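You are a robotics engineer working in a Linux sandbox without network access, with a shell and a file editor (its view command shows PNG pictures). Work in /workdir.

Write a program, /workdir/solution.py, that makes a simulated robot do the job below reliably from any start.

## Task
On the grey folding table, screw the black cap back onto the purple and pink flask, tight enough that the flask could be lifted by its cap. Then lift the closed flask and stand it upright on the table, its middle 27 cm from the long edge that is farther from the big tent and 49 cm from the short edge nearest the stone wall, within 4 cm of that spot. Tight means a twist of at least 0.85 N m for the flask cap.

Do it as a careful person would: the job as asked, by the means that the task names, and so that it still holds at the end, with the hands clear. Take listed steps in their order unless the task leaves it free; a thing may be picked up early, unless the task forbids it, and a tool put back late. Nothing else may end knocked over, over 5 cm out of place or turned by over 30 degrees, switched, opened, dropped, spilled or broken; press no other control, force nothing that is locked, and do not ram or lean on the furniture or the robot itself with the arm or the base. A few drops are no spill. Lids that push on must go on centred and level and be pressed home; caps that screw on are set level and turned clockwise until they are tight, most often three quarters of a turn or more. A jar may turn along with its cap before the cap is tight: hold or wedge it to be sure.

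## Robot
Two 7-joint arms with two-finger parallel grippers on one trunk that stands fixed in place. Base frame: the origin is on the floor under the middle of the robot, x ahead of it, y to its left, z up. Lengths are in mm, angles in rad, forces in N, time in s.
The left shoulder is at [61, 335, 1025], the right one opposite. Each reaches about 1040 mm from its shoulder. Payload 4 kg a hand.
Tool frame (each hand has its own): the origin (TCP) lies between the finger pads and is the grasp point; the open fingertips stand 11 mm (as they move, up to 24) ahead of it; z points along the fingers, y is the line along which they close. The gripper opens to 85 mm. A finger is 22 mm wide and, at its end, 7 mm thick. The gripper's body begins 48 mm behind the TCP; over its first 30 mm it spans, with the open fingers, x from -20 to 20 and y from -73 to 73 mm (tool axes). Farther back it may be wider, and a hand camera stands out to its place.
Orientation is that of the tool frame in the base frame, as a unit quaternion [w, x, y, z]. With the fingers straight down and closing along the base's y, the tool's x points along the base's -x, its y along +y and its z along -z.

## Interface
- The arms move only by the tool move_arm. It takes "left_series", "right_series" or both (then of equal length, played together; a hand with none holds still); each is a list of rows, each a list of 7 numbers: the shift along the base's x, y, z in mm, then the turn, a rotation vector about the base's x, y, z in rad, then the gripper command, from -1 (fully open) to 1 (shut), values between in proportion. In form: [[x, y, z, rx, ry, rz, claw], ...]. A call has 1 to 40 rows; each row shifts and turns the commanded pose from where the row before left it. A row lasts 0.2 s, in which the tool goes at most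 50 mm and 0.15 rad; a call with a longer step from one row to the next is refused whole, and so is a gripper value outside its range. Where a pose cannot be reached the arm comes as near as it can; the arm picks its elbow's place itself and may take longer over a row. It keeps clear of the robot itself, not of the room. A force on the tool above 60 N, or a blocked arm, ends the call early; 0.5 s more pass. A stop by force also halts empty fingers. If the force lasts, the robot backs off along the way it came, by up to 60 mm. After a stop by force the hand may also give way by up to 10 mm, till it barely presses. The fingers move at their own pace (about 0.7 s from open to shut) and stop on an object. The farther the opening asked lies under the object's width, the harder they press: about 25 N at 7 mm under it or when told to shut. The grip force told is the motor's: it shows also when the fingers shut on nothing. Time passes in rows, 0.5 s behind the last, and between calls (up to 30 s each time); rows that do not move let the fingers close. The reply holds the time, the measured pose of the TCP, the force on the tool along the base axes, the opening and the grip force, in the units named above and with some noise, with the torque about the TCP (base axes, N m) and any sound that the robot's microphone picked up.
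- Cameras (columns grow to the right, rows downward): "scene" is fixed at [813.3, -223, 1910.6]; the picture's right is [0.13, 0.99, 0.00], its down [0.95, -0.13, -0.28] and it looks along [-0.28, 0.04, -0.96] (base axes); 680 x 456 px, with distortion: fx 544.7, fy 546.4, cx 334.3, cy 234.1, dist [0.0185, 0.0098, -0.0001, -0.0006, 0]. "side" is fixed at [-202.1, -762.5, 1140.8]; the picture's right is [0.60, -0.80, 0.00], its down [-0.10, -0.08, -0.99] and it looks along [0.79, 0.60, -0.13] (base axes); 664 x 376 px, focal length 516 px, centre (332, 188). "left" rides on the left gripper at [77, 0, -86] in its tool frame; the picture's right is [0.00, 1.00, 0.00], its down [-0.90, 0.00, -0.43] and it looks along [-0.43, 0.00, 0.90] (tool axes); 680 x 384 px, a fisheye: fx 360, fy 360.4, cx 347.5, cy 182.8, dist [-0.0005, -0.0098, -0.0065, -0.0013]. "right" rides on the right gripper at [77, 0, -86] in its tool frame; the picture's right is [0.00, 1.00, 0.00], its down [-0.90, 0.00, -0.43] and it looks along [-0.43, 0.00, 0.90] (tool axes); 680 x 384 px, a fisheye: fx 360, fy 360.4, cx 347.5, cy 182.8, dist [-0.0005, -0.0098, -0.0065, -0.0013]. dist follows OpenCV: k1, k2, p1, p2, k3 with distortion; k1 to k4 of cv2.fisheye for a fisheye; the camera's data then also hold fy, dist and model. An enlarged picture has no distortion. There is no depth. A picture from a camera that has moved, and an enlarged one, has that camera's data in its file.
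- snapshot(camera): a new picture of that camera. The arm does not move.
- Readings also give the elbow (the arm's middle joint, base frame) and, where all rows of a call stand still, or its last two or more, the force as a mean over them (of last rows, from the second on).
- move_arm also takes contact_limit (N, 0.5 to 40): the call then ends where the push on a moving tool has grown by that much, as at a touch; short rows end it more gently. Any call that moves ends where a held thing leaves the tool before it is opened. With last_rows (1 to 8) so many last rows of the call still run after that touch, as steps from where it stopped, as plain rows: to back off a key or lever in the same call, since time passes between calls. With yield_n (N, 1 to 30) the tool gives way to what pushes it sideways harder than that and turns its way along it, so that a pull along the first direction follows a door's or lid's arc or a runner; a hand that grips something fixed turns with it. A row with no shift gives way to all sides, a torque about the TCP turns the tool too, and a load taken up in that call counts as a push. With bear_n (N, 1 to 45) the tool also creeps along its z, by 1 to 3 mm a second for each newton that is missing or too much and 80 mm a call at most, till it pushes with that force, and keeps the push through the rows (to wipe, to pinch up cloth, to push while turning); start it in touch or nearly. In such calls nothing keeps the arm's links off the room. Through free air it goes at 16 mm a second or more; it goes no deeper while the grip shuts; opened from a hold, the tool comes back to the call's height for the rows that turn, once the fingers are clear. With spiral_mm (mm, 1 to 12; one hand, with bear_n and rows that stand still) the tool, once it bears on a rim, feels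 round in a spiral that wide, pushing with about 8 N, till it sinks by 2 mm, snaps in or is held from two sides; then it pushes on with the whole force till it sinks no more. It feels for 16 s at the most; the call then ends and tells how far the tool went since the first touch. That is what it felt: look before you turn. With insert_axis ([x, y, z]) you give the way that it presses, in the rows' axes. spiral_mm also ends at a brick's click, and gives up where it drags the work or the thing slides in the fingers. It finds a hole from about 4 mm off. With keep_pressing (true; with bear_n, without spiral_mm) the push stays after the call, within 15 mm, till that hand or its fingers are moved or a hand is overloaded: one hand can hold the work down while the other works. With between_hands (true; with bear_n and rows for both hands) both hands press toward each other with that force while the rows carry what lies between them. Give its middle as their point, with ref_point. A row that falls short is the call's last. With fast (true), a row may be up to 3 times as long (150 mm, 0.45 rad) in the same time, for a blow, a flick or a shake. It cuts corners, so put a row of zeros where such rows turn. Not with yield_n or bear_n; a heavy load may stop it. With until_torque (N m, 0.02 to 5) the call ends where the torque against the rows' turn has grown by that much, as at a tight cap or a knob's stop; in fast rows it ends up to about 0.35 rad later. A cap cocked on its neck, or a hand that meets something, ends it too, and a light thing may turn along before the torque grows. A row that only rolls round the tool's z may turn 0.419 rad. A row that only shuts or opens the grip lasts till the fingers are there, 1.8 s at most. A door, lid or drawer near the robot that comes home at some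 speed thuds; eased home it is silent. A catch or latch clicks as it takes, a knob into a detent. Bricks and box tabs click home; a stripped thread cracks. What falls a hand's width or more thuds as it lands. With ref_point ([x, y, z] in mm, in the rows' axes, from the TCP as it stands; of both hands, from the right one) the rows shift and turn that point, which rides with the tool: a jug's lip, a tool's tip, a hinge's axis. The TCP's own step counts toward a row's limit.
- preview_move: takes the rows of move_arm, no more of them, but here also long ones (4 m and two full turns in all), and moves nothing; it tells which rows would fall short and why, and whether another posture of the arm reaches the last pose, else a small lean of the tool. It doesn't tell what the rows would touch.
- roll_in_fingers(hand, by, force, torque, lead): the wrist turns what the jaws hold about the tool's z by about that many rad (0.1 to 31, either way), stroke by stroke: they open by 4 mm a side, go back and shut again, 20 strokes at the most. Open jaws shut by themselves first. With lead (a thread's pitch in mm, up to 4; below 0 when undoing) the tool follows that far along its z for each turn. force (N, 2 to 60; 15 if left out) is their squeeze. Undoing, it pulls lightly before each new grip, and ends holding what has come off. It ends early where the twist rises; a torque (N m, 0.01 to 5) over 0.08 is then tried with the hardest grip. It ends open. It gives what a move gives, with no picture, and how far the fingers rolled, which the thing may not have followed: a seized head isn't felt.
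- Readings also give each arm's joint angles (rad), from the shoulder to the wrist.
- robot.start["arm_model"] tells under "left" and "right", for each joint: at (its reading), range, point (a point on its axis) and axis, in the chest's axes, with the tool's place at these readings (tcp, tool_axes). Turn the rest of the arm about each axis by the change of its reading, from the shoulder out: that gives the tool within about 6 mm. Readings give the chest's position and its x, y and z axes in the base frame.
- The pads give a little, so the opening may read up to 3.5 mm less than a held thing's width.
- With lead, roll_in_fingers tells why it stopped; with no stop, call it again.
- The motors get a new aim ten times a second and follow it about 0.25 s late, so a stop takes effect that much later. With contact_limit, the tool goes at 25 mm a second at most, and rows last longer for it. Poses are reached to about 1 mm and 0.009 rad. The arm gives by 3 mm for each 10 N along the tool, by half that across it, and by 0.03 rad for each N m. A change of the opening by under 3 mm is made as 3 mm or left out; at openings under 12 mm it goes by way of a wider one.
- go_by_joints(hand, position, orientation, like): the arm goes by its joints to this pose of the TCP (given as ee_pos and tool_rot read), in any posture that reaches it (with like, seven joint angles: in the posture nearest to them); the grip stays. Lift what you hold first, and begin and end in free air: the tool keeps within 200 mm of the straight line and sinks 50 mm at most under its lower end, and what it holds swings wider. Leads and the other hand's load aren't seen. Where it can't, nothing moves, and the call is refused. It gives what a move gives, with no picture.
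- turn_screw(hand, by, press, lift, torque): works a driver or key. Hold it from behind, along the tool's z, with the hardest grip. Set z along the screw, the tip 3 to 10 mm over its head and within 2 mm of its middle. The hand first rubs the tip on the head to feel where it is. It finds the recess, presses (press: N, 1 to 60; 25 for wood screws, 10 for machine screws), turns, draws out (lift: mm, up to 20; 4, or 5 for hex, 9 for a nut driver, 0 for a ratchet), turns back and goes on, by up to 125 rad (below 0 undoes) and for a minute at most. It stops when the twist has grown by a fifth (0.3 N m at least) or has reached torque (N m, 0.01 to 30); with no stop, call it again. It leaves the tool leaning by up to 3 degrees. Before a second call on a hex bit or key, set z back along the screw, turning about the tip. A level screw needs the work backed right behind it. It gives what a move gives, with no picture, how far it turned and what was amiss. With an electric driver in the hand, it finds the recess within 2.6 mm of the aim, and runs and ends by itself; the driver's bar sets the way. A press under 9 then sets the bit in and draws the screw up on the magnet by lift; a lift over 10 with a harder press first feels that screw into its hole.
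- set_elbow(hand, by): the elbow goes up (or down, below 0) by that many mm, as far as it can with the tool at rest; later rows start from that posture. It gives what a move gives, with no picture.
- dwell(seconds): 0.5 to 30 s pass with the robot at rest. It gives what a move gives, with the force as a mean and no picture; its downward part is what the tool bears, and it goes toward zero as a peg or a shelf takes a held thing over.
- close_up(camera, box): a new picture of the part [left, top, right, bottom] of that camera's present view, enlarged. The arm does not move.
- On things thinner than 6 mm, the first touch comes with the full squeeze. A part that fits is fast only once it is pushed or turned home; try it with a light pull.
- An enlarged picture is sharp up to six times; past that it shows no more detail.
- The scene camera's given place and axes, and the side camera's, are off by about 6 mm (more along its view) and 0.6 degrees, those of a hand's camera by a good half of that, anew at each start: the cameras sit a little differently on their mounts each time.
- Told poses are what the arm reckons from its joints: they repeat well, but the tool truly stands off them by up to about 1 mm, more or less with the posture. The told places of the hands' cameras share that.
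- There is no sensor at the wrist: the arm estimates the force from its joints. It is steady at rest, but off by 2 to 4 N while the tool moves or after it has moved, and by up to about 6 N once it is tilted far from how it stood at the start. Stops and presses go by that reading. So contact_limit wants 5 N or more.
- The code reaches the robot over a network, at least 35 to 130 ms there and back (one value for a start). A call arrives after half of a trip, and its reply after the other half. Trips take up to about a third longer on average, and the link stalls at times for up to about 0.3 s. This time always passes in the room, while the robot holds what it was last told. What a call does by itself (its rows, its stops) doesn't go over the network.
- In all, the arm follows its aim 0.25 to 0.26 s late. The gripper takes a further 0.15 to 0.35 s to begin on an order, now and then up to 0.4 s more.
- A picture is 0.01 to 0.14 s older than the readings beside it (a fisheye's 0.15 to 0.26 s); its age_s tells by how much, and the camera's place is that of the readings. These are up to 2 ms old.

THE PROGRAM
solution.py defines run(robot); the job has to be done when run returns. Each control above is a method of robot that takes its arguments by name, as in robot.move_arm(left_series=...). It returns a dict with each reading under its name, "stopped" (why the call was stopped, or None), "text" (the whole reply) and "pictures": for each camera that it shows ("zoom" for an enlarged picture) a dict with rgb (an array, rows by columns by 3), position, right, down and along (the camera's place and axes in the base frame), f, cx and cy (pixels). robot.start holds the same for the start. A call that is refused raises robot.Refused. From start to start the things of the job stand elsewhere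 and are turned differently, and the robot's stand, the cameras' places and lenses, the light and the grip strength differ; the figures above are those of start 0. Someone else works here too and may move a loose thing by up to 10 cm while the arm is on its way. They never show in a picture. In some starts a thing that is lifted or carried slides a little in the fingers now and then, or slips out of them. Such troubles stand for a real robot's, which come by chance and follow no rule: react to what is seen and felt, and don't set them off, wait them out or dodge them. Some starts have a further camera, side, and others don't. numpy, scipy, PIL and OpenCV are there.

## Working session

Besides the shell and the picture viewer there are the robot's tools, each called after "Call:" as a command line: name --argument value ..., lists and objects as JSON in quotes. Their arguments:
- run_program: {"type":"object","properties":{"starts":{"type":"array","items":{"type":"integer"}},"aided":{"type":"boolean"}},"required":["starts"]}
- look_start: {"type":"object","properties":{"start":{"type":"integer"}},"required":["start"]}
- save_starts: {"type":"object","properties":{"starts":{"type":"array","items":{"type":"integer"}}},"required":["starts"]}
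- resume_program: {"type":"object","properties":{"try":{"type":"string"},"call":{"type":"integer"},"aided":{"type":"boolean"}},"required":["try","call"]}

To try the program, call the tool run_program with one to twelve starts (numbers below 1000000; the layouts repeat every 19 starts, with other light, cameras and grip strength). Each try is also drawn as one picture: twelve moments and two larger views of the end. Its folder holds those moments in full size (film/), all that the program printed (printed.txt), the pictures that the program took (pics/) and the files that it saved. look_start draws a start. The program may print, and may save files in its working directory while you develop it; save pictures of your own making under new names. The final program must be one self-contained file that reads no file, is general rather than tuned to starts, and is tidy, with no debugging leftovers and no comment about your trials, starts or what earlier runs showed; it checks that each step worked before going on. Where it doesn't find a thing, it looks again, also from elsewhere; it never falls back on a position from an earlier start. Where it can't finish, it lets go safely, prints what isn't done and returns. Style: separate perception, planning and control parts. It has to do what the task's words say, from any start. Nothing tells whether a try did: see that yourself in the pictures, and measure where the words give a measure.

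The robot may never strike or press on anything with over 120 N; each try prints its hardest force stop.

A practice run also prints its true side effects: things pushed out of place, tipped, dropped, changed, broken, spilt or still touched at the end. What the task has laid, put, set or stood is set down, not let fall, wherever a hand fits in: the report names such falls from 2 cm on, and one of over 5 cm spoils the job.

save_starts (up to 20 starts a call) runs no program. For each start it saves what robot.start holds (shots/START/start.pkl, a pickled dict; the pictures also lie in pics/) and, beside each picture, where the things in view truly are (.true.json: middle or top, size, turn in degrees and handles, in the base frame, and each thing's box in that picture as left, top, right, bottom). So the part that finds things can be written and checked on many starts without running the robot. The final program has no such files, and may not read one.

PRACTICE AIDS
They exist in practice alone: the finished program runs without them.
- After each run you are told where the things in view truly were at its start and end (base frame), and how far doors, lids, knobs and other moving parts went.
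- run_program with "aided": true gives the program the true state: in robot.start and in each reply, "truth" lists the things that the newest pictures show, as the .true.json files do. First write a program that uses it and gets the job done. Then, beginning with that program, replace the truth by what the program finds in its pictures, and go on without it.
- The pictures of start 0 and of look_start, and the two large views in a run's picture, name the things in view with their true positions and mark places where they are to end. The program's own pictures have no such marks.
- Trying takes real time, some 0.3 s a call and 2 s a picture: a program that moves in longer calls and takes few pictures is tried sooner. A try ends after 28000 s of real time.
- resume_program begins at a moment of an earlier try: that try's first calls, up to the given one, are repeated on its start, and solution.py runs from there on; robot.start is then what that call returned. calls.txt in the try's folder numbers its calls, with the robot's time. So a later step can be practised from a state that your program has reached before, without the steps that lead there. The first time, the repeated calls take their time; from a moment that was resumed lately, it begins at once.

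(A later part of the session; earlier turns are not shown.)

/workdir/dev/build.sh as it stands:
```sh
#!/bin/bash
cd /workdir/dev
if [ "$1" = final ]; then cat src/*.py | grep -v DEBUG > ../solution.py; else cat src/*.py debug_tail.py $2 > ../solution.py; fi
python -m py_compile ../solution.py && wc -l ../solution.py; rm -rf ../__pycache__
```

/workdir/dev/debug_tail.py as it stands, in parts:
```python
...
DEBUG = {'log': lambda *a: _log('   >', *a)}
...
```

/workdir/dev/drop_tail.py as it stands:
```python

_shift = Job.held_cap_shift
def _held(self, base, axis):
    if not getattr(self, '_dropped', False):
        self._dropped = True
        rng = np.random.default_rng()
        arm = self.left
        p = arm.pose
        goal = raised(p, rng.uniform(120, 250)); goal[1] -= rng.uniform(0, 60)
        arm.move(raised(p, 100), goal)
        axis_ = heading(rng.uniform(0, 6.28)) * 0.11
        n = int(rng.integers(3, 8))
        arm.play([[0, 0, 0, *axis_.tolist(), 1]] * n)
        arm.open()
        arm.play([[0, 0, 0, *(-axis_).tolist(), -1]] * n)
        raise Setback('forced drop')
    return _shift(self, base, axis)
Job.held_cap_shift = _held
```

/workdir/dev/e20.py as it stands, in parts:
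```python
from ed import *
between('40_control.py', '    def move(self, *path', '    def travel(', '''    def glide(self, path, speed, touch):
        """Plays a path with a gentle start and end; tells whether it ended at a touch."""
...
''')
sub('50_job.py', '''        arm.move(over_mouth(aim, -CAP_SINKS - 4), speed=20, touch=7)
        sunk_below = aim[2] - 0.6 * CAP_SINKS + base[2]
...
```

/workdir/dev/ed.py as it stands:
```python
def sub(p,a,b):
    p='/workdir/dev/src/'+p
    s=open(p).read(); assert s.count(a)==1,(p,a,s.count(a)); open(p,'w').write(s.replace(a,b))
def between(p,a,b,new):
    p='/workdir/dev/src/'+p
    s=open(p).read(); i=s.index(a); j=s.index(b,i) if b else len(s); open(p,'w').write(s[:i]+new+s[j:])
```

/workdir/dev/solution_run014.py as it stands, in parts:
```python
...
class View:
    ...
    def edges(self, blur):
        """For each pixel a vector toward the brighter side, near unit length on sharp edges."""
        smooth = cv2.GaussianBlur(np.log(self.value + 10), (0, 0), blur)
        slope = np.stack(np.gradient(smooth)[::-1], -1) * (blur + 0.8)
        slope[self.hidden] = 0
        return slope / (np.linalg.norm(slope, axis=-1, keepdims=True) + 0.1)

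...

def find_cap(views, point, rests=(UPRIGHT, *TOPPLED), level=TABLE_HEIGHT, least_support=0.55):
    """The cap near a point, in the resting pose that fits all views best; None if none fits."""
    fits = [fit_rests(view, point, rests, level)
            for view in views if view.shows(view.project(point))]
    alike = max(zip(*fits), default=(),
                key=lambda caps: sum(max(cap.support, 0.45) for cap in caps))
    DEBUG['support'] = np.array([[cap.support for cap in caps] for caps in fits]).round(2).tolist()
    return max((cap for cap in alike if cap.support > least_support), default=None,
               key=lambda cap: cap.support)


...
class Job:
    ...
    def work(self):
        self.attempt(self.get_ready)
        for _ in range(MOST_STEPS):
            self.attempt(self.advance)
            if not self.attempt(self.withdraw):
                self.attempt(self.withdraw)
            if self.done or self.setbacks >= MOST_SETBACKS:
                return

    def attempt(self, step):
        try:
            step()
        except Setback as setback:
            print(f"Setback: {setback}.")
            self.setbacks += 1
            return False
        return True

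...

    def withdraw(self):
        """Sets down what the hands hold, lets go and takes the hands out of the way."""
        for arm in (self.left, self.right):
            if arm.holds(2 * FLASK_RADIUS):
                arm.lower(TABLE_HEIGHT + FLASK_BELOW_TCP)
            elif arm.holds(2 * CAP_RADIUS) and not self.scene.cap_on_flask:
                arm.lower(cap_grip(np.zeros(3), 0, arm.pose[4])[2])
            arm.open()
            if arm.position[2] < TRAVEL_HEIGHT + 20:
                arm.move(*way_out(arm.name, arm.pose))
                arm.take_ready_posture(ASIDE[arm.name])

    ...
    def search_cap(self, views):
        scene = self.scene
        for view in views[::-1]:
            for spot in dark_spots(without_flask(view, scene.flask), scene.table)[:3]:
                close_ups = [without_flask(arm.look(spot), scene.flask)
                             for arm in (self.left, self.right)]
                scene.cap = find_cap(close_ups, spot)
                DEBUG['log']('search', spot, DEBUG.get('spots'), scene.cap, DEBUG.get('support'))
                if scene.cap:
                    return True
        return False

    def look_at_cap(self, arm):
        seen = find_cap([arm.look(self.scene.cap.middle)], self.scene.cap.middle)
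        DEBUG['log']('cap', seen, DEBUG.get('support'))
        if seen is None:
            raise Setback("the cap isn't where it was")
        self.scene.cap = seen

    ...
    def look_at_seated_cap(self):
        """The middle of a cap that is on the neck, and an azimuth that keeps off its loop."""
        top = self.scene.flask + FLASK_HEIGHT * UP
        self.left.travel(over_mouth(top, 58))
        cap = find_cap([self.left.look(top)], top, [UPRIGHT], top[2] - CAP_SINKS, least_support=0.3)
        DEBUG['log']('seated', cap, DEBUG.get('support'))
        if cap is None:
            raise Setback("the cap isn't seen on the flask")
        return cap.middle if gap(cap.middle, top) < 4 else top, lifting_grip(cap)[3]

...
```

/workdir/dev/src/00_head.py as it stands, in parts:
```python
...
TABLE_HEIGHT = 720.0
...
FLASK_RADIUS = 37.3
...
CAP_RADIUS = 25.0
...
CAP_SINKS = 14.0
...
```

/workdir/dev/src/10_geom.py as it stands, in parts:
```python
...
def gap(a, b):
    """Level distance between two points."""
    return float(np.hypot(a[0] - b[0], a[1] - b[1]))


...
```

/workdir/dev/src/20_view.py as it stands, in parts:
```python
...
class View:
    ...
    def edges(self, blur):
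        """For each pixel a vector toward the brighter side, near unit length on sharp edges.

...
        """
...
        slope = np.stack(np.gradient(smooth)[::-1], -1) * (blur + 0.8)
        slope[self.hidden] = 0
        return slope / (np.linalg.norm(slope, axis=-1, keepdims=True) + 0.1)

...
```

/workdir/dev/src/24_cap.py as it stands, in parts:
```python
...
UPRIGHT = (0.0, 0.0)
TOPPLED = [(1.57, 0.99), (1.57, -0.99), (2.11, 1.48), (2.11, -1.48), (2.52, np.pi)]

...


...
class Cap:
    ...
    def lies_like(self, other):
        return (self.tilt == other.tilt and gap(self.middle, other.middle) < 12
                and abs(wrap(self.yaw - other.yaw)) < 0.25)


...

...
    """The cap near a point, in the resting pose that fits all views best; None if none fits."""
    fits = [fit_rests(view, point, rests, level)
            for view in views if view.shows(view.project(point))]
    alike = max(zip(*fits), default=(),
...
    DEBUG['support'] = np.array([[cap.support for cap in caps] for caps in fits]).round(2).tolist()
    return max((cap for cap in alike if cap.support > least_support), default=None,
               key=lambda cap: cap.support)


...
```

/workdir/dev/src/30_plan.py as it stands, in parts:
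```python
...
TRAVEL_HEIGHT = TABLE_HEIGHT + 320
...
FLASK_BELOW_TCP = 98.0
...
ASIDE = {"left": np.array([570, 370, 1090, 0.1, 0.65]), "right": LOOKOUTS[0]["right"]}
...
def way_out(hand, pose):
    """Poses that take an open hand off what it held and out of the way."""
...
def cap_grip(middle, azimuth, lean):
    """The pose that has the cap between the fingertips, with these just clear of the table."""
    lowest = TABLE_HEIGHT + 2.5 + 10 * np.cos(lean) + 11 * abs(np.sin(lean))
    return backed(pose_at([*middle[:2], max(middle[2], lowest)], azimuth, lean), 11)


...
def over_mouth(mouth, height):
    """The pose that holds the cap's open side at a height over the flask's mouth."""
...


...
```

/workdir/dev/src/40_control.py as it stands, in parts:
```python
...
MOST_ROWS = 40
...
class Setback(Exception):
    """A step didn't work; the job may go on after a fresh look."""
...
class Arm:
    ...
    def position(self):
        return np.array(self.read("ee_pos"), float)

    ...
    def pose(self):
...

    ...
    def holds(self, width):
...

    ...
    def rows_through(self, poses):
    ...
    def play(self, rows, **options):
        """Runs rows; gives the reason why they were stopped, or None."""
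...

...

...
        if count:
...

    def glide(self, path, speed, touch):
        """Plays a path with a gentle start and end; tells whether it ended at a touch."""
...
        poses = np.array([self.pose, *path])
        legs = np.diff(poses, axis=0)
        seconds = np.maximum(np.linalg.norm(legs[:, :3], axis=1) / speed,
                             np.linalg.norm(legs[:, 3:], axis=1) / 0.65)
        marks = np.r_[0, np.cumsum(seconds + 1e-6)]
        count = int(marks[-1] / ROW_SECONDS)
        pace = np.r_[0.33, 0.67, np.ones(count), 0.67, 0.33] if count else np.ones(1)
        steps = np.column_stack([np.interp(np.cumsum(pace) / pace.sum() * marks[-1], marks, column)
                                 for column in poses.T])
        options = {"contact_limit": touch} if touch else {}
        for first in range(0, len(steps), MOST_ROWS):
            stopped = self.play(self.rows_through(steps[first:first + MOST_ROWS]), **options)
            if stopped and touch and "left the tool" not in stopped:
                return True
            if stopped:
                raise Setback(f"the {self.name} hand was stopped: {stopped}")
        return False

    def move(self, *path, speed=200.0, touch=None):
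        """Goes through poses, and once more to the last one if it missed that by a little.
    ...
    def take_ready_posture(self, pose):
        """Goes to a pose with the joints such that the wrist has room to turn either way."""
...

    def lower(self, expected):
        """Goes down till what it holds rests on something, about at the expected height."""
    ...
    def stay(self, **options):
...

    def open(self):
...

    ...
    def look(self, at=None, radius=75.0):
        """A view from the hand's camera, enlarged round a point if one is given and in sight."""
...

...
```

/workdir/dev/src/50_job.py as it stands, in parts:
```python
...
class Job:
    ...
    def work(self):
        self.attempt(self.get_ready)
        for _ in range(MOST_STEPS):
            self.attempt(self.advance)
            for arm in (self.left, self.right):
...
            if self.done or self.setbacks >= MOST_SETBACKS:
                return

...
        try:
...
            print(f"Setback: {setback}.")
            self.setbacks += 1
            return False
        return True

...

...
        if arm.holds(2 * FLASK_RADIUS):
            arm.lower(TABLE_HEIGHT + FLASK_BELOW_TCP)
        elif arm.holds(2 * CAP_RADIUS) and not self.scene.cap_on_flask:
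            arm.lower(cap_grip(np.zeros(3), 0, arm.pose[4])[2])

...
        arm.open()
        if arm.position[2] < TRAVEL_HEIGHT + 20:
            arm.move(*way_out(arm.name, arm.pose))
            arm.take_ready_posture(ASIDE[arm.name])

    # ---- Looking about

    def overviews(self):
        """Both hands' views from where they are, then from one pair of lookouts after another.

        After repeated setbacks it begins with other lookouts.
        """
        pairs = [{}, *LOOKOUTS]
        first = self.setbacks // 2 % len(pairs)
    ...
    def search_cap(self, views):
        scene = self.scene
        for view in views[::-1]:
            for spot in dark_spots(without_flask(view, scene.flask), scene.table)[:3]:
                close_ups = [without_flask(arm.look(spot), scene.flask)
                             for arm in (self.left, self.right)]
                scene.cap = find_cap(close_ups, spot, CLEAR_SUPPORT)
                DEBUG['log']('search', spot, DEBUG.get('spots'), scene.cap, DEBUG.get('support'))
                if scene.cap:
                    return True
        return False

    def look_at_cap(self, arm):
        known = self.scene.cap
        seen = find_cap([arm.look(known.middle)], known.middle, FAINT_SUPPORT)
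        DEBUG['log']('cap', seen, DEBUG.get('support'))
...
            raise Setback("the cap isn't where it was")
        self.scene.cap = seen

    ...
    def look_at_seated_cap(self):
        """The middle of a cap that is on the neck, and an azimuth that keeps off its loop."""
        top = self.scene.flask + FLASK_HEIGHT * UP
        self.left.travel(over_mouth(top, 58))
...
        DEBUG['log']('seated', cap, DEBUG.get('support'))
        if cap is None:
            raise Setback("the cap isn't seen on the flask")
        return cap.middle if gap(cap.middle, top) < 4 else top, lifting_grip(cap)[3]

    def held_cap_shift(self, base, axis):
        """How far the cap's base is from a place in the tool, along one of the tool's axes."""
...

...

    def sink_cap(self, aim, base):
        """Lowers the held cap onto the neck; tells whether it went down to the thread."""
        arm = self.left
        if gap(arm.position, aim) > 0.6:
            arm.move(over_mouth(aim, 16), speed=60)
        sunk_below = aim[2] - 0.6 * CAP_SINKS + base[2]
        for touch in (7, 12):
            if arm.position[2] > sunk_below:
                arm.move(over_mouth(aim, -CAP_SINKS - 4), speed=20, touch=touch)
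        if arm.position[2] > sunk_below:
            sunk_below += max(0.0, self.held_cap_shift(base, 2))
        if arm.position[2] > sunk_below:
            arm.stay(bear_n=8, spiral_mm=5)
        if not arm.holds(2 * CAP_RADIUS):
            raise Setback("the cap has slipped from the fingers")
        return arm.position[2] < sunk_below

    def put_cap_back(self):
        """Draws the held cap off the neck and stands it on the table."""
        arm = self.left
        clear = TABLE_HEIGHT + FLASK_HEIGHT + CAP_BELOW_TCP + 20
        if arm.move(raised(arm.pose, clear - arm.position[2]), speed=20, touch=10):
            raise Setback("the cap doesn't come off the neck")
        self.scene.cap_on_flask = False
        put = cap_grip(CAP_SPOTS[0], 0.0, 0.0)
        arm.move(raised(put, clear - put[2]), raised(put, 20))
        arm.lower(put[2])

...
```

```bash
cd /workdir/dev; cat > e21.py <<'E'
from ed import *
sub('20_view.py', '''        """For each pixel a vector toward the brighter side, near unit length on sharp edges."""
        smooth = cv2.GaussianBlur(np.log(self.value + 10), (0, 0), blur)
''', '''        """For each pixel a vector toward the brighter side, near unit length on sharp edges.

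        Blue counts as bright, which sets black things off from their sky-lit shadows.
        """
        blueness = cv2.GaussianBlur(self.rgb[..., 2].astype(np.float32) - self.rgb[..., 0],
                                    (0, 0), 1.2)
        brightness = self.value + 2.5 * np.maximum(blueness, 0)
        smooth = cv2.GaussianBlur(np.log(brightness + 10), (0, 0), blur)
''')
sub('50_job.py', '''        seen = find_cap([arm.look(self.scene.cap.middle)], self.scene.cap.middle)
        DEBUG['log']('cap', seen, DEBUG.get('support'))
        if seen is None:
''', '''        known = self.scene.cap
        seen = find_cap([arm.look(known.middle)], known.middle, least_support=FAINT_SUPPORT)
        DEBUG['log']('cap', seen, DEBUG.get('support'))
        if seen is None or (seen.support < CLEAR_SUPPORT and not seen.lies_like(known)):
''')
sub('50_job.py', '''        cap = find_cap([self.left.look(top)], top, [UPRIGHT], top[2] - CAP_SINKS, least_support=0.3)
''', '''        cap = find_cap([self.left.look(top)], top, FAINT_SUPPORT, [UPRIGHT], top[2] - CAP_SINKS)
''')
sub('50_job.py', 'known.middle, least_support=FAINT_SUPPORT)', 'known.middle, FAINT_SUPPORT)')
sub('50_job.py', 'find_cap(close_ups, spot)', 'find_cap(close_ups, spot, CLEAR_SUPPORT)')
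sub('24_cap.py', 'def find_cap(views, point, rests=(UPRIGHT, *TOPPLED), level=TABLE_HEIGHT, least_support=0.55):',
    'def find_cap(views, point, least_support, rests=(UPRIGHT, *TOPPLED), level=TABLE_HEIGHT):')
sub('24_cap.py', '''key=lambda caps: sum(max(cap.support, 0.45) for cap in caps))''',
    '''key=lambda caps: sum(max(cap.support, least_support - 0.1) for cap in caps))''')
sub('24_cap.py', '''(2.52, np.pi)]
''', '''(2.52, np.pi)]

# Support of its outline that shows the cap by itself, or where it is already expected
CLEAR_SUPPORT = 0.54
FAINT_SUPPORT = 0.3
''')
sub('40_control.py', '''    def glide(self, path, speed, touch):
        """Plays a path with a gentle start and end; tells whether it ended at a touch."""
''', '''    def level_jaws(self):
        """Takes out any sideways tilt, which a move that fell short can leave."""
        tilt = np.array(self.rows_through([self.pose])[0][3:6])
        count = int(np.linalg.norm(tilt) / 0.03)
        if count:
            self.play([[0, 0, 0, *(tilt / count).tolist(), self.claw]] * min(count, MOST_ROWS))

    def glide(self, path, speed, touch):
        """Plays a path with a gentle start and end; tells whether it ended at a touch."""
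        self.level_jaws()
''')
sub('50_job.py', '''            if not self.attempt(self.withdraw):
                self.attempt(self.withdraw)
''', '''            for arm in (self.left, self.right):
                self.attempt(self.set_down, arm)
                if not self.attempt(self.withdraw, arm):
                    self.attempt(self.withdraw, arm)
''')
sub('50_job.py', '''    def attempt(self, step):
        try:
            step()
        except Setback as setback:
''', '''    def attempt(self, step, *arguments):
        """Tells whether a step worked. A picture that no fit can handle is a setback, too."""
        try:
            step(*arguments)
        except (Setback, ValueError, cv2.error) as setback:
            if not isinstance(setback, Setback): DEBUG['log'](_tb.format_exc())
''')
between('50_job.py', '    def withdraw(self):', '    # ---- Looking about', '''    def set_down(self, arm):
        """Lowers what a hand still holds onto the table."""
        if arm.holds(2 * FLASK_RADIUS):
            arm.lower(TABLE_HEIGHT + FLASK_BELOW_TCP)
        elif arm.holds(2 * CAP_RADIUS) and not self.scene.cap_on_flask:
            arm.lower(cap_grip(np.zeros(3), 0, arm.pose[4])[2])

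    def withdraw(self, arm):
        """Lets go and takes a hand out of the way."""
        arm.open()
        if arm.position[2] < TRAVEL_HEIGHT + 20:
            arm.move(*way_out(arm.name, arm.pose))
            arm.take_ready_posture(ASIDE[arm.name])

''')
E
python e21.py && ./build.sh dev drop_tail.py; python summ.py 016 | cut -c1-420 | grep -v "isn't where\|refused"; grep -n "didn't take" -B32 ../runs/016_start35/log.txt | cut -c1-260
```

```text
1505 ../solution.py
016_start35 #27 the left hand was stopped: stopped in row 8 (left hand): the held thing left the tool; the comm | #51 the left hand was stopped: stopped in row 8 (left hand): the held thing left the tool; the comm | #95 forced drop. | #170 spiral | screwed 0.14 5.84 38.40 | #217 the cap didn't take the thread. | screwed 1.19 5.56 39.10 | #328 clock 524.9 | n 31 dd -127.0
016_start40 #70 forced drop. | #136 spiral | screwed 1.33 4.70 44.20 | #180 clock 324.1 | n 5 dd 10.0
016_start41 #50 the flask slid in the fingers before it was set down. | #83 forced drop. | screwed 1.02 5.62 35.50 | #190 clock 327.5 | n 12 dd 4.0
016_start42 #70 forced drop. | screwed 1.16 5.55 27.00 | #251 clock 443.6 | n 13 dd 8.0
016_start43 #67 forced drop. | #108 spiral | screwed 0.96 8.01 26.30 | #215 clock 356.3 | n 33 dd 11.0
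194-   > twist [-0.11  0.23] 1.4231077576581173 [652.6  98.3 944.7]
195-#188 t=299.9 move_arm l [652.7   98.3  944.7    0.7   -0.02] F [-0.6, 0.3, -0.4] Mz 0.0 op 49.5 q7 -1.079  [([653.0, 101.0, 829.0], -143.0, 1), ([645.0, 92.0, 953.0], -140.0, 5)]
196-   > twist [-0.07  0.32] 1.508568159045459 [652.7  98.1 944.8]
197-#190 t=301.7 move_arm l [652.6   98.2  944.8    0.63  -0.02] F [-0.3, 1.1, 0.0] Mz -0.04 op 49.5 q7 -1.012  [([653.0, 101.0, 829.0], -143.0, 1), ([645.0, 92.0, 953.0], -144.0, 5)]
198-   > twist [-0.08  0.33] 1.5807123255598277 [652.6  98.1 944.8]
199-#192 t=303.5 move_arm l [652.6   98.2  944.9    0.56  -0.02] F [-0.6, 1.7, -0.3] Mz -0.02 op 49.5 q7 -0.944  [([653.0, 101.0, 829.0], -143.0, 1), ([644.0, 93.0, 953.0], -148.0, 5)]
200-   > twist [-0.07  0.44] 1.655996853618177 [652.6  98.2 944.9]
201-#194 t=306.8 move_arm l [652.7   98.6  944.9   -0.01  -0.03] F [0.0, 0.4, -0.4] Mz -0.06 op 49.5 q7 -0.421 {'bear_n': 8, 'until_torque': 0.4} [([654.0, 100.0, 829.0], -144.0, 1), ([643.0, 99.0, 953.0], 179.0, 5)] stopped in row 7 (left hand): the torque gr
202-#195 t=307.5 move_arm l [652.4   98.9  945.1   -0.1   -0.02] F [0.1, 0.4, 0.4] Mz -0.02 op 49.5 q7 -0.33  [([654.0, 100.0, 829.0], -144.0, 1), ([643.0, 100.0, 953.0], 174.0, 5)]
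203-   > twist [-0.09  0.4 ] 2.3153701518837035 [652.6  98.8 945.1]
204-#197 t=309.3 move_arm l [652.6   98.8  945.2   -0.17  -0.02] F [0.0, -0.1, 0.0] Mz -0.1 op 49.5 q7 -0.271  [([654.0, 100.0, 829.0], -144.0, 1), ([643.0, 100.0, 953.0], 170.0, 5)]
205-   > twist [-0.16  0.39] 2.3796322973826767 [652.6  98.8 945.1]
206-#199 t=311.1 move_arm l [652.6   98.8  945.2   -0.24  -0.02] F [0.0, 0.1, 0.2] Mz -0.08 op 49.5 q7 -0.199  [([654.0, 100.0, 829.0], -144.0, 1), ([643.0, 101.0, 953.0], 166.0, 5)]
207-   > twist [-0.13  0.4 ] 2.4558534410536104 [652.5  98.6 945.2]
208-#201 t=312.9 move_arm l [652.6   98.8  945.4   -0.31  -0.02] F [0.6, 0.8, 0.5] Mz -0.15 op 49.5 q7 -0.136  [([654.0, 100.0, 829.0], -144.0, 1), ([643.0, 102.0, 953.0], 162.0, 5)]
209-   > twist [-0.2  0.4] 2.5245858563800323 [652.5  98.7 945.4]
210-#203 t=315.1 move_arm l [652.5   99.8  945.    -0.48  -0.03] F [0.2, 0.6, 0.3] Mz -0.06 op 49.5 q7 0.021 {'bear_n': 8, 'until_torque': 0.4} [([654.0, 100.0, 829.0], -144.0, 1), ([644.0, 104.0, 953.0], 152.0, 5)] stopped in row 3 (left hand): the torque gre
211-#204 t=315.9 move_arm l [652.6  100.   945.    -0.6   -0.03] F [0.2, 1.1, 0.4] Mz 0.04 op 49.5 q7 0.131  [([654.0, 100.0, 829.0], -144.0, 1), ([645.0, 105.0, 953.0], 146.0, 5)]
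212-   > twist [-0.03  0.29] 2.81004807749709 [652.5  99.6 945. ]
213-#206 t=317.7 move_arm l [652.5   99.7  945.1   -0.71  -0.03] F [0.4, 0.9, 0.0] Mz 0.05 op 49.5 q7 0.237  [([654.0, 100.0, 829.0], -144.0, 1), ([645.0, 106.0, 953.0], 139.0, 5)]
214-   > twist [-0.03  0.3 ] 2.928332822458405 [653.2  99.3 945. ]
215-#208 t=319.5 move_arm l [653.    99.6  945.    -0.83  -0.03] F [-0.7, 1.9, 0.8] Mz 0.02 op 49.5 q7 0.351  [([654.0, 100.0, 829.0], -144.0, 1), ([647.0, 106.0, 953.0], 132.0, 4)]
216-   > twist [-0.03  0.28] 3.043115026399141 [653.   99.5 945. ]
217-#210 t=321.3 move_arm l [652.2  100.2  945.1   -0.95  -0.03] F [-0.1, 1.6, 0.8] Mz 0.08 op 49.5 q7 0.463  [([654.0, 100.0, 829.0], -145.0, 1), ([647.0, 108.0, 953.0], 125.0, 5)]
218-   > twist [-0.01  0.28] 3.1639275018678004 [652.3  99.9 945.2]
219-#212 t=327.1 move_arm l [654.9   98.2  943.5    2.84  -0.05] F [2.8, 0.9, 7.3] Mz 0.14 op 49.5 q7 2.761 {'bear_n': 8, 'until_torque': 0.4} [([654.0, 100.0, 829.0], -145.0, 0), ([664.0, 95.0, 952.0], -17.0, 3)]
220-#213 t=328.1 move_arm l [654.9   98.1  943.5    2.65  -0.05] F [1.5, 1.5, 8.9] Mz 0.08 op 49.5 q7 2.944 {'bear_n': 8, 'until_torque': 0.4} [([654.0, 100.0, 829.0], -145.0, 0), ([663.0, 93.0, 952.0], -28.0, 3)]
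221-   > screwed 0.135 5.842182661654691 38.4
222-#214 t=331.2 move_arm l [652.    99.1  973.7    2.65  -0.03] F [0.3, -0.3, -0.4] Mz -0.07 op 50.0 q7 2.979 {'contact_limit': 10} [([654.0, 100.0, 829.0], -145.0, 1), ([661.0, 94.0, 976.0], -26.0, 2)]
223-#215 t=332.8 move_arm l [655.7   98.3  979.7    2.65  -0.04] F [0.4, -0.8, -0.5] Mz -0.14 op 50.0 q7 2.986 {'contact_limit': 10} [([654.0, 100.0, 829.0], -145.0, 1), ([665.0, 93.0, 982.0], -26.0, 2)]
224-#216 t=340.8 move_arm l [679.   300.9  763.    -0.    -0.01] F [0.0, 0.7, -0.4] Mz 0.0 op 49.5 q7 -0.113  [([654.0, 100.0, 829.0], -145.0, 1), ([668.0, 301.0, 767.0], -180.0, 4)]
225-#217 t=343.0 move_arm l [679.3  300.5  744.8    0.    -0.01] F [0.0, 0.9, 0.4] Mz 0.01 op 49.5 q7 -0.113 {'contact_limit': 6} [([654.0, 100.0, 829.0], -145.0, 1), ([669.0, 300.0, 748.0], -180.0, 4)] stopped in row 8 (left hand): the force on the tool chang
226:PRINT Setback: the cap didn't take the thread.
```

```bash
cd /workdir/dev; sed -n '140,190p' ../runs/016_start35/log.txt | cut -c1-290
```

```text
#133 t=215.8 move_arm r [ 600.7 -239.8 1100.8    0.2    0.7] F [1.5, 1.8, -2.6] Mz -0.26 op 84.8 q7 -2.974  [([652.0, 101.0, 828.0], -141.0, 0), ([671.0, 301.0, 747.0], 171.0, 0)]
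#134 t=218.2 move_arm l [ 590.   319.5 1079.4    0.     0.7] F [0.7, -1.4, 0.5] Mz 0.32 op 85.2 q7 -0.148  [([652.0, 101.0, 828.0], -141.0, 0), ([671.0, 301.0, 747.0], 171.0, 0)]
#136 snapshot right  [([652.0, 101.0, 828.0], -141.0, 0), ([671.0, 301.0, 747.0], 171.0, 0)]
#137 snapshot left  [([652.0, 101.0, 828.0], -141.0, 0), ([671.0, 301.0, 747.0], 171.0, 0)]
   > survey Table(corner=array([469.18, 684.73, 720.  ]), yaw=0.010000000000000342) (572.3377578266172, 932.950870672403) (array([650.34, 102.32, 720.  ]), False) [1.   0.88 0.9 ] 0.430365296803653
#138 close_up left [311, 146, 426, 261] [([652.0, 101.0, 828.0], -141.0, 0), ([671.0, 301.0, 747.0], 171.0, 0)]
#139 close_up right [31, 113, 106, 188] [([652.0, 101.0, 828.0], -141.0, 0), ([671.0, 301.0, 747.0], 171.0, 0)]
   > search [684. 292. 735.] [2.01] Cap(middle=array([679.98, 298.85, 730.5 ]), yaw=2.9869383743325, tilt=0.0, roll=0.0, support=0.6432713967548972) [[0.64, 0.0, 0.0, 0.0, 0.0, 0.0]]
#140 t=222.8 move_arm l [ 569.8   370.4  1090.5     0.11    0.65] F [-0.1, 0.2, 0.1] Mz 0.12 op 85.2 q7 -0.108  [([652.0, 101.0, 828.0], -141.0, 0), ([671.0, 301.0, 747.0], 171.0, 0)]
#141 preview right every row is in reach
#142 t=229.0 move_arm r [550.6  -22.2  833.5    0.9    1.47] F [2.1, 5.5, -1.6] Mz -0.28 op 84.8 q7 0.197  [([652.0, 101.0, 828.0], -141.0, 0), ([671.0, 301.0, 747.0], 171.0, 0)]
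#144 snapshot right  [([652.0, 101.0, 828.0], -141.0, 0), ([671.0, 301.0, 747.0], 171.0, 0)]
   > flask [649.99 100.88 720.  ] [1.   0.99 0.99]
#145 preview right every row is in reach
#146 t=232.0 move_arm r [603.9   43.3  825.7    0.9    1.47] F [1.4, 3.0, -2.4] Mz -0.26 op 84.8 q7 0.105  [([652.0, 101.0, 828.0], -141.0, 0), ([671.0, 301.0, 747.0], 171.0, 0)]
#148 snapshot right  [([652.0, 101.0, 828.0], -141.0, 0), ([671.0, 301.0, 747.0], 171.0, 0)]
   > flask [650.72 100.87 720.  ] [1.   0.99 0.97]
#149 t=235.4 move_arm r [650.8  100.5  817.7    0.9    1.47] F [1.4, 3.3, -2.1] Mz -0.26 op 84.8 q7 0.026  [([652.0, 101.0, 828.0], -141.0, 0), ([671.0, 301.0, 747.0], 171.0, 0)]
#150 t=237.2 move_arm r [650.7  100.7  818.     0.91   1.47] F [2.1, 3.6, -3.0] Mz -0.29 op 74.5 q7 0.024  [([652.0, 101.0, 828.0], -141.0, 0), ([671.0, 301.0, 747.0], 171.0, 0)]
#151 t=242.3 move_arm l [649.8  101.4  974.4    2.19   0.  ] F [-0.6, -0.5, 0.4] Mz -0.02 op 85.2 q7 -2.508  [([652.0, 101.0, 828.0], -141.0, 0), ([671.0, 301.0, 747.0], 171.0, 0)]
#153 close_up left [212, 88, 485, 360] [([652.0, 101.0, 828.0], -141.0, 0), ([671.0, 301.0, 747.0], 171.0, 0)]
   > mouth [651.75 101.41 937.  ] (18.642135860436234, 69, 72)
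#154 t=249.4 move_arm l [680.6  298.9  872.9   -0.15   0.  ] F [0.7, -0.5, 1.1] Mz 0.08 op 85.2 q7 -0.037  [([652.0, 101.0, 828.0], -141.0, 0), ([671.0, 301.0, 747.0], 171.0, 0)]
#156 close_up left [235, 27, 459, 251] [([652.0, 101.0, 828.0], -141.0, 0), ([671.0, 301.0, 747.0], 171.0, 0)]
   > cap Cap(middle=array([680.33, 299.78, 730.5 ]), yaw=2.99044609512847, tilt=0.0, roll=0.0, support=0.6822969874378694) [[0.68, 0.0, 0.0, 0.0, 0.0, 0.51]]
#157 t=253.8 move_arm l [679.6  299.7  807.6   -0.16  -0.  ] F [-0.6, -0.8, 0.0] Mz 0.11 op 85.2 q7 -0.04  [([652.0, 101.0, 828.0], -141.0, 0), ([671.0, 301.0, 747.0], 171.0, 0)]
#159 close_up left [196, 28, 497, 329] [([652.0, 101.0, 828.0], -141.0, 0), ([671.0, 301.0, 747.0], 171.0, 0)]
   > cap Cap(middle=array([680.38, 299.82, 730.5 ]), yaw=3.0163007425938972, tilt=0.0, roll=0.0, support=0.69054266702425) [[0.69, 0.0, 0.0, 0.0, 0.0, 0.44]]
#160 t=258.0 move_arm l [680.7  300.   761.1   -0.16  -0.  ] F [-1.0, -0.6, 0.1] Mz 0.11 op 85.2 q7 -0.047  [([652.0, 101.0, 828.0], -141.0, 0), ([671.0, 301.0, 747.0], 171.0, 0)]
#161 t=259.8 move_arm l [680.7  299.6  743.4   -0.16   0.  ] F [-0.2, -0.1, 0.3] Mz 0.07 op 85.2 q7 -0.056 {'contact_limit': 10} [([652.0, 101.0, 828.0], -141.0, 0), ([671.0, 301.0, 747.0], 171.0, 0)]
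#162 t=261.9 move_arm l [680.8  299.7  743.8   -0.16   0.  ] F [-0.2, -0.1, 0.4] Mz 0.06 op 49.5 q7 -0.056  [([652.0, 101.0, 828.0], -141.0, 0), ([671.0, 301.0, 747.0], 171.0, 0)]
#164 close_up left [212, 106, 482, 376] [([652.0, 101.0, 828.0], -141.0, 0), ([671.0, 301.0, 747.0], 171.0, 0)]
   > held 0 -0.20000000000004903 0.26431426
#165 t=268.0 move_arm l [651.7 101.3 976.1   2.2   0. ] F [-0.3, 0.3, -0.5] Mz 0.09 op 49.5 q7 -2.487  [([652.0, 101.0, 828.0], -141.0, 0), ([658.0, 92.0, 976.0], -54.0, 8)]
#166 t=269.9 move_arm l [652.2  101.4  966.3    2.2   -0.01] F [-0.3, -0.3, 0.0] Mz 0.09 op 49.5 q7 -2.48 {'contact_limit': 7} [([652.0, 101.0, 828.0], -141.0, 0), ([658.0, 92.0, 966.0], -54.0, 8)] stopped in row 7 (left hand): the force on the tool changed by as much as was asked; the com
#167 t=271.6 move_arm l [652.1  101.7  966.3    2.2   -0.01] F [-0.3, -0.3, 0.8] Mz 0.03 op 49.5 q7 -2.485 {'contact_limit': 12} [([652.0, 101.0, 828.0], -141.0, 0), ([658.0, 92.0, 966.0], -54.0, 8)] stopped in row 6 (left hand): the force on the tool changed by as much as was asked; the c
#169 close_up left [212, 107, 482, 376] [([652.0, 101.0, 828.0], -141.0, 0), ([658.0, 93.0, 966.0], -54.0, 8)]
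   > held 2 5.59999999999993 0.47563013
#170 t=279.6 move_arm l [653.   100.2  954.2    2.2   -0.01] F [-1.0, -1.4, 1.6] Mz 0.01 op 49.5 q7 -2.484 {'bear_n': 8, 'spiral_mm': 5} [([652.0, 101.0, 829.0], -141.0, 0), ([659.0, 91.0, 954.0], -54.0, 7)] the left tool went since the first touch: [1.0, -1.7, -12.2] stopped in row 2 (lef
#171 t=281.2 move_arm l [653.   100.3  954.2    2.2   -0.01] F [-0.3, -0.7, 0.9] Mz 0.02 op 85.2 q7 -2.482  [([652.0, 101.0, 828.0], -141.0, 0), ([659.0, 91.0, 954.0], -54.0, 7)]
#172 t=281.9 move_arm l [653.  100.3 954.1   2.2   0. ] F [-0.4, -0.8, 0.5] Mz 0.02 op 85.2 q7 -2.485 {'contact_limit': 10} [([652.0, 101.0, 828.0], -141.0, 0), ([659.0, 91.0, 954.0], -54.0, 7)]
#173 t=283.5 move_arm l [653.4  99.6 946.6   2.2   0. ] F [-0.2, -0.6, 1.0] Mz 0.07 op 85.2 q7 -2.484 {'contact_limit': 10} [([652.0, 101.0, 828.0], -141.0, 0), ([659.0, 91.0, 954.0], -54.0, 7)]
#174 t=285.7 move_arm l [653.1  99.5 946.6   2.2  -0. ] F [-0.3, -0.5, 0.9] Mz 0.05 op 49.5 q7 -2.482  [([652.0, 101.0, 828.0], -141.0, 0), ([659.0, 91.0, 954.0], -54.0, 7)]
#176 t=288.3 move_arm l [653.2   99.1  944.9    1.81  -0.01] F [-0.8, -0.4, 0.2] Mz -0.13 op 49.5 q7 -2.112 {'bear_n': 8, 'until_torque': 0.4} [([652.0, 101.0, 829.0], -142.0, 0), ([655.0, 90.0, 953.0], -77.0, 6)] stopped in row 5 (left hand): the torque grew by the amount asked; the comma
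#177 t=289.0 move_arm l [653.1   99.2  944.8    1.71  -0.01] F [-0.7, -0.3, -0.2] Mz 0.04 op 49.5 q7 -2.018  [([652.0, 101.0, 829.0], -142.0, 0), ([654.0, 89.0, 953.0], -82.0, 6)]
   > twist [-0.01  0.14] 0.4954715896352304 [653.1  99.2 944.8]
#179 t=290.9 move_arm l [653.2   99.4  944.9    1.62  -0.01] F [-0.7, 0.1, -0.7] Mz 0.02 op 49.5 q7 -1.937  [([652.0, 102.0, 829.0], -142.0, 0), ([654.0, 90.0, 953.0], -87.0, 6)]
   > twist [-0.03  0.13] 0.5846638046296324 [653.   99.1 944.8]
#181 t=292.7 move_arm l [653.4   99.3  944.9    1.54  -0.01] F [-1.2, -0.9, 0.0] Mz -0.01 op 49.5 q7 -1.861  [([652.0, 101.0, 829.0], -142.0, 0), ([653.0, 90.0, 953.0], -92.0, 6)]
   > twist [-0.06  0.14] 0.6681335626528822 [653.2  99.1 944.9]
#183 t=294.5 move_arm l [653.    99.1  944.9    1.44  -0.01] F [-1.6, -0.3, 0.3] Mz 0.0 op 49.5 q7 -1.772  [([652.0, 101.0, 829.0], -142.0, 0), ([652.0, 89.0, 953.0], -98.0, 6)]
```

```bash
cd /workdir/dev; cat > e22.py <<'E'
from ed import *
between('50_job.py', '    def sink_cap(self, aim, base):', '    def put_cap_back(self):', '''    def sink_cap(self, aim, base):
        """Lowers the held cap onto the neck; tells whether it went down to the thread."""
        arm = self.left
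        if gap(arm.position, aim) > 0.6:
            arm.move(over_mouth(aim, 16), speed=60)
        sunk_below = aim[2] - 0.6 * CAP_SINKS + base[2]
        for touch in (7, 12):
            if arm.position[2] > sunk_below:
                arm.move(over_mouth(aim, -CAP_SINKS - 4), speed=20, touch=touch)
        if self.held_cap_shift(base, 2) > 3:
            self.put_cap_back()
            raise Setback("the cap slid in the fingers and may not be level")
        if arm.position[2] > sunk_below:
            arm.stay(bear_n=8, spiral_mm=5)
        if not arm.holds(2 * CAP_RADIUS):
            raise Setback("the cap has slipped from the fingers")
        return arm.position[2] < sunk_below

''')
E
python e22.py && ./build.sh dev drop_tail.py; cat tw2.py; python tw2.py 016 | cut -c1-250
```

```text
1506 ../solution.py
import re,sys,ast,glob
for run in sorted(sum([glob.glob(f'/workdir/runs/{a}_start*') for a in sys.argv[1:]],[])):
    L=open(run+'/log.txt').read().split('\n')
    def D(l):
        m=re.search(r'\[\(\[.*\)\]',l); t=ast.literal_eval(m.group(0)) if m else []
        return (t[1][1]-t[0][1]) if len(t)>1 else None
    k=[i for i,l in enumerate(L) if 'until_torque' in l]
    if not k: continue
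    k=k[0]; d0=[D(l) for l in L[k-6:k] if D(l) is not None]
    out=[f"stop {(d0[-1]-D(L[k]))%360:.0f}"]; best=0; lastd=None
    for i,l in enumerate(L):
        if '> twist' in l and D(L[i-1]) is not None:
            tw=[float(x) for x in re.search(r'\[(.*?)\]',l).group(1).split()]; m=sum(tw)/2; d=(d0[-1]-D(L[i-1]))%360
            if m>best: best=m; out.append(f'{d:.0f}:{m:.2f}')
            lastd=d
    g=[l.split()[-1] for l in L if '> screwed' in l]
    print(run[-11:],g,[int(x-d0[-1]) for x in d0],' '.join(out),'end',lastd)
016_start35 ['38.4', '39.1'] [0, 0, 0, 0, 0] stop 22 27:0.07 84:0.12 92:0.18 249:0.55 252:0.86 256:0.98 259:1.08 260:1.21 end 260.0
016_start40 ['44.2'] [0, 0, 0, 0, 0] stop 253 254:0.57 259:1.04 262:1.09 263:1.22 264:1.33 end 264.0
016_start41 ['35.5'] [0, 0, 0, 0, 0, 0] stop 256 257:0.76 259:0.90 261:1.08 end 261.0
016_start42 ['27.0'] [-1, 0, 0, 0, 0, 0] stop 252 253:0.60 259:0.91 260:1.16 end 261.0
016_start43 ['26.3'] [0, 0, 0, 0, 0, 0] stop 247 247:0.25 250:0.51 255:0.99 end 258.0
```

Call:
run_program --starts '[33,34,35,36,37,38,39,44,45,46,47,48]' --aided true

```text
start 33: the program ran to its end; ended at 614 s after 334 calls; force stops 0; side effects: none; picture: runs/017_start33/film.png
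truly, at the start (base frame, mm): drinking flask middle [881.0, -87.0, 828.0], turned 112.0 degrees; grey folding table top [927.0, -49.0, 720.0], turned 180.0 degrees
truly, at the end (base frame, mm): drinking flask middle [800.0, 156.0, 828.0], turned 103.0 degrees; grey folding table top [927.0, -49.0, 720.0], turned 180.0 degrees; flask cap middle [792.0, 150.0, 947.0], turned -141.0 degrees
Setback: the left hand was stopped: stopped in row 15 (left hand): the held thing left the tool; the commanded pose is now the measured one.
Setback: forced drop.
Setback: the left hand was stopped: stopped in row 11 (left hand): the held thing left the tool; the commanded pose is now the measured one.
Setback: the left hand was stopped: stopped in row 8 (left hand): the held thing left the tool; the commanded pose is now the measured one.
Done: the cap is tight and the flask stands on its spot.
clock 613.6

start 34: the program ran to its end; ended at 344 s after 207 calls; force stops 0; side effects: none; picture: runs/017_start34/film.png
truly, at the start (base frame, mm): drinking flask middle [678.0, -155.0, 828.0], turned 79.0 degrees; grey folding table top [877.0, 1.0, 720.0], turned -180.0 degrees
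truly, at the end (base frame, mm): drinking flask middle [750.0, 200.0, 828.0], turned 76.0 degrees; grey folding table top [877.0, 1.0, 720.0], turned 180.0 degrees; flask cap middle [743.0, 193.0, 947.0], turned -136.0 degrees
Setback: forced drop.
Done: the cap is tight and the flask stands on its spot.
clock 343.8

start 35: the program ran to its end; ended at 343 s after 203 calls; force stops 0; side effects: none; picture: runs/017_start35/film.png
truly, at the start (base frame, mm): drinking flask middle [743.0, -144.0, 828.0], turned -141.0 degrees; grey folding table top [877.0, 1.0, 720.0], turned 180.0 degrees
truly, at the end (base frame, mm): drinking flask middle [747.0, 200.0, 828.0], turned -129.0 degrees; grey folding table top [877.0, 1.0, 720.0], turned 180.0 degrees; flask cap middle [754.0, 207.0, 947.0], turned 46.0 degrees
Setback: the flask slid in the fingers before it was set down.
Setback: forced drop.
Done: the cap is tight and the flask stands on its spot.
clock 342.4

start 36: the program ran to its end; ended at 384 s after 233 calls; force stops 0; side effects: none; picture: runs/017_start36/film.png
truly, at the start (base frame, mm): drinking flask middle [613.0, -75.0, 828.0], turned -114.0 degrees; grey folding table top [927.0, 1.0, 720.0], turned 180.0 degrees
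truly, at the end (base frame, mm): drinking flask middle [796.0, 204.0, 828.0], turned -178.0 degrees; grey folding table top [927.0, 1.0, 720.0], turned 180.0 degrees; flask cap middle [805.0, 202.0, 947.0], turned -16.0 degrees
Setback: the left hand was stopped: stopped in row 12 (left hand): the held thing left the tool; the commanded pose is now the measured one.
Setback: forced drop.
Done: the cap is tight and the flask stands on its spot.
clock 383.5

start 37: the program ran to its end; ended at 358 s after 204 calls; force stops 0; side effects: none; picture: runs/017_start37/film.png
truly, at the start (base frame, mm): drinking flask middle [636.0, -115.0, 828.0], turned -2.0 degrees; grey folding table top [877.0, 1.0, 720.0], turned 180.0 degrees
truly, at the end (base frame, mm): drinking flask middle [749.0, 200.0, 828.0], turned 0.0 degrees; grey folding table top [877.0, 1.0, 720.0], turned 180.0 degrees; flask cap middle [756.0, 207.0, 947.0], turned 46.0 degrees
Setback: forced drop.
Done: the cap is tight and the flask stands on its spot.
clock 357.5

start 38: the program ran to its end; ended at 449 s after 268 calls; force stops 0; side effects: none; picture: runs/017_start38/film.png
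truly, at the start (base frame, mm): drinking flask middle [733.0, -288.0, 828.0], turned 122.0 degrees; grey folding table top [877.0, 1.0, 720.0], turned 180.0 degrees
truly, at the end (base frame, mm): drinking flask middle [748.0, 202.0, 828.0], turned -48.0 degrees; grey folding table top [877.0, 1.0, 720.0], turned 180.0 degrees; flask cap middle [742.0, 194.0, 947.0], turned -124.0 degrees
Setback: forced drop.
Done: the cap is tight and the flask stands on its spot.
clock 448.6

start 39: the program ran to its end; ended at 537 s after 342 calls; force stops 0; side effects: none; picture: runs/017_start39/film.png
truly, at the start (base frame, mm): drinking flask middle [600.0, -26.0, 828.0], turned -139.0 degrees; grey folding table top [927.0, 1.0, 720.0], turned 180.0 degrees
truly, at the end (base frame, mm): drinking flask middle [799.0, 203.0, 828.0], turned -52.0 degrees; grey folding table top [927.0, 1.0, 720.0], turned 180.0 degrees; flask cap middle [805.0, 196.0, 947.0], turned -46.0 degrees
Setback: forced drop.
Setback: the grip slips before the cap is tight.
Done: the cap is tight and the flask stands on its spot.
clock 536.9

start 44: the program ran to its end; ended at 272 s after 151 calls; force stops 0; side effects: none; picture: runs/017_start44/film.png
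truly, at the start (base frame, mm): drinking flask middle [545.0, -42.0, 828.0], turned -26.0 degrees; grey folding table top [877.0, 51.0, 720.0], turned 180.0 degrees
truly, at the end (base frame, mm): drinking flask middle [748.0, 245.0, 828.0], turned -29.0 degrees; grey folding table top [877.0, 51.0, 720.0], turned 180.0 degrees; flask cap middle [754.0, 252.0, 947.0], turned 45.0 degrees
Setback: forced drop.
Done: the cap is tight and the flask stands on its spot.
clock 271.3

start 45: the program ran to its end; ended at 391 s after 228 calls; force stops 0; side effects: none; picture: runs/017_start45/film.png
truly, at the start (base frame, mm): drinking flask middle [572.0, 29.0, 828.0], turned -20.0 degrees; grey folding table top [877.0, 51.0, 720.0], turned 180.0 degrees
truly, at the end (base frame, mm): drinking flask middle [751.0, 253.0, 828.0], turned -52.0 degrees; grey folding table top [877.0, 51.0, 720.0], turned 180.0 degrees; flask cap middle [743.0, 247.0, 947.0], turned -146.0 degrees
Setback: the flask slid in the fingers before it was set down.
Setback: the flask slid in the fingers before it was set down.
Setback: the left hand was stopped: stopped in row 7 (left hand): the held thing left the tool; the commanded pose is now the measured one.
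Done: the cap is tight and the flask stands on its spot.
clock 390.9

start 46: the program ran to its end; ended at 315 s after 176 calls; force stops 0; side effects: none; picture: runs/017_start46/film.png
truly, at the start (base frame, mm): drinking flask middle [598.0, -114.0, 828.0], turned 95.0 degrees; grey folding table top [877.0, 1.0, 720.0], turned -180.0 degrees
truly, at the end (base frame, mm): drinking flask middle [752.0, 199.0, 828.0], turned 98.0 degrees; grey folding table top [877.0, 1.0, 720.0], turned 180.0 degrees; flask cap middle [758.0, 206.0, 947.0], turned 49.0 degrees
Setback: forced drop.
Done: the cap is tight and the flask stands on its spot.
clock 314.5

start 47: the program ran to its end; ended at 345 s after 198 calls; force stops 0; side effects: none; picture: runs/017_start47/film.png
truly, at the start (base frame, mm): drinking flask middle [636.0, -73.0, 828.0], turned 124.0 degrees; grey folding table top [877.0, 51.0, 720.0], turned 180.0 degrees
truly, at the end (base frame, mm): drinking flask middle [751.0, 255.0, 828.0], turned 128.0 degrees; grey folding table top [877.0, 51.0, 720.0], turned 180.0 degrees; flask cap middle [758.0, 261.0, 947.0], turned 43.0 degrees
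Setback: the flask slid in the fingers before it was set down.
Setback: forced drop.
Done: the cap is tight and the flask stands on its spot.
clock 345.2

start 48: the program ran to its end; ended at 407 s after 229 calls; force stops 0; side effects: none; picture: runs/017_start48/film.png
truly, at the start (base frame, mm): drinking flask middle [667.0, -239.0, 828.0], turned -98.0 degrees; grey folding table top [877.0, -49.0, 720.0], turned 180.0 degrees
truly, at the end (base frame, mm): drinking flask middle [751.0, 147.0, 828.0], turned -104.0 degrees; grey folding table top [877.0, -49.0, 720.0], turned 180.0 degrees; flask cap middle [744.0, 141.0, 947.0], turned -140.0 degrees
Setback: forced drop.
Setback: the left hand was stopped: stopped in row 9 (left hand): the held thing left the tool; the commanded pose is now the measured one.
Done: the cap is tight and the flask stands on its spot.
clock 406.2
```

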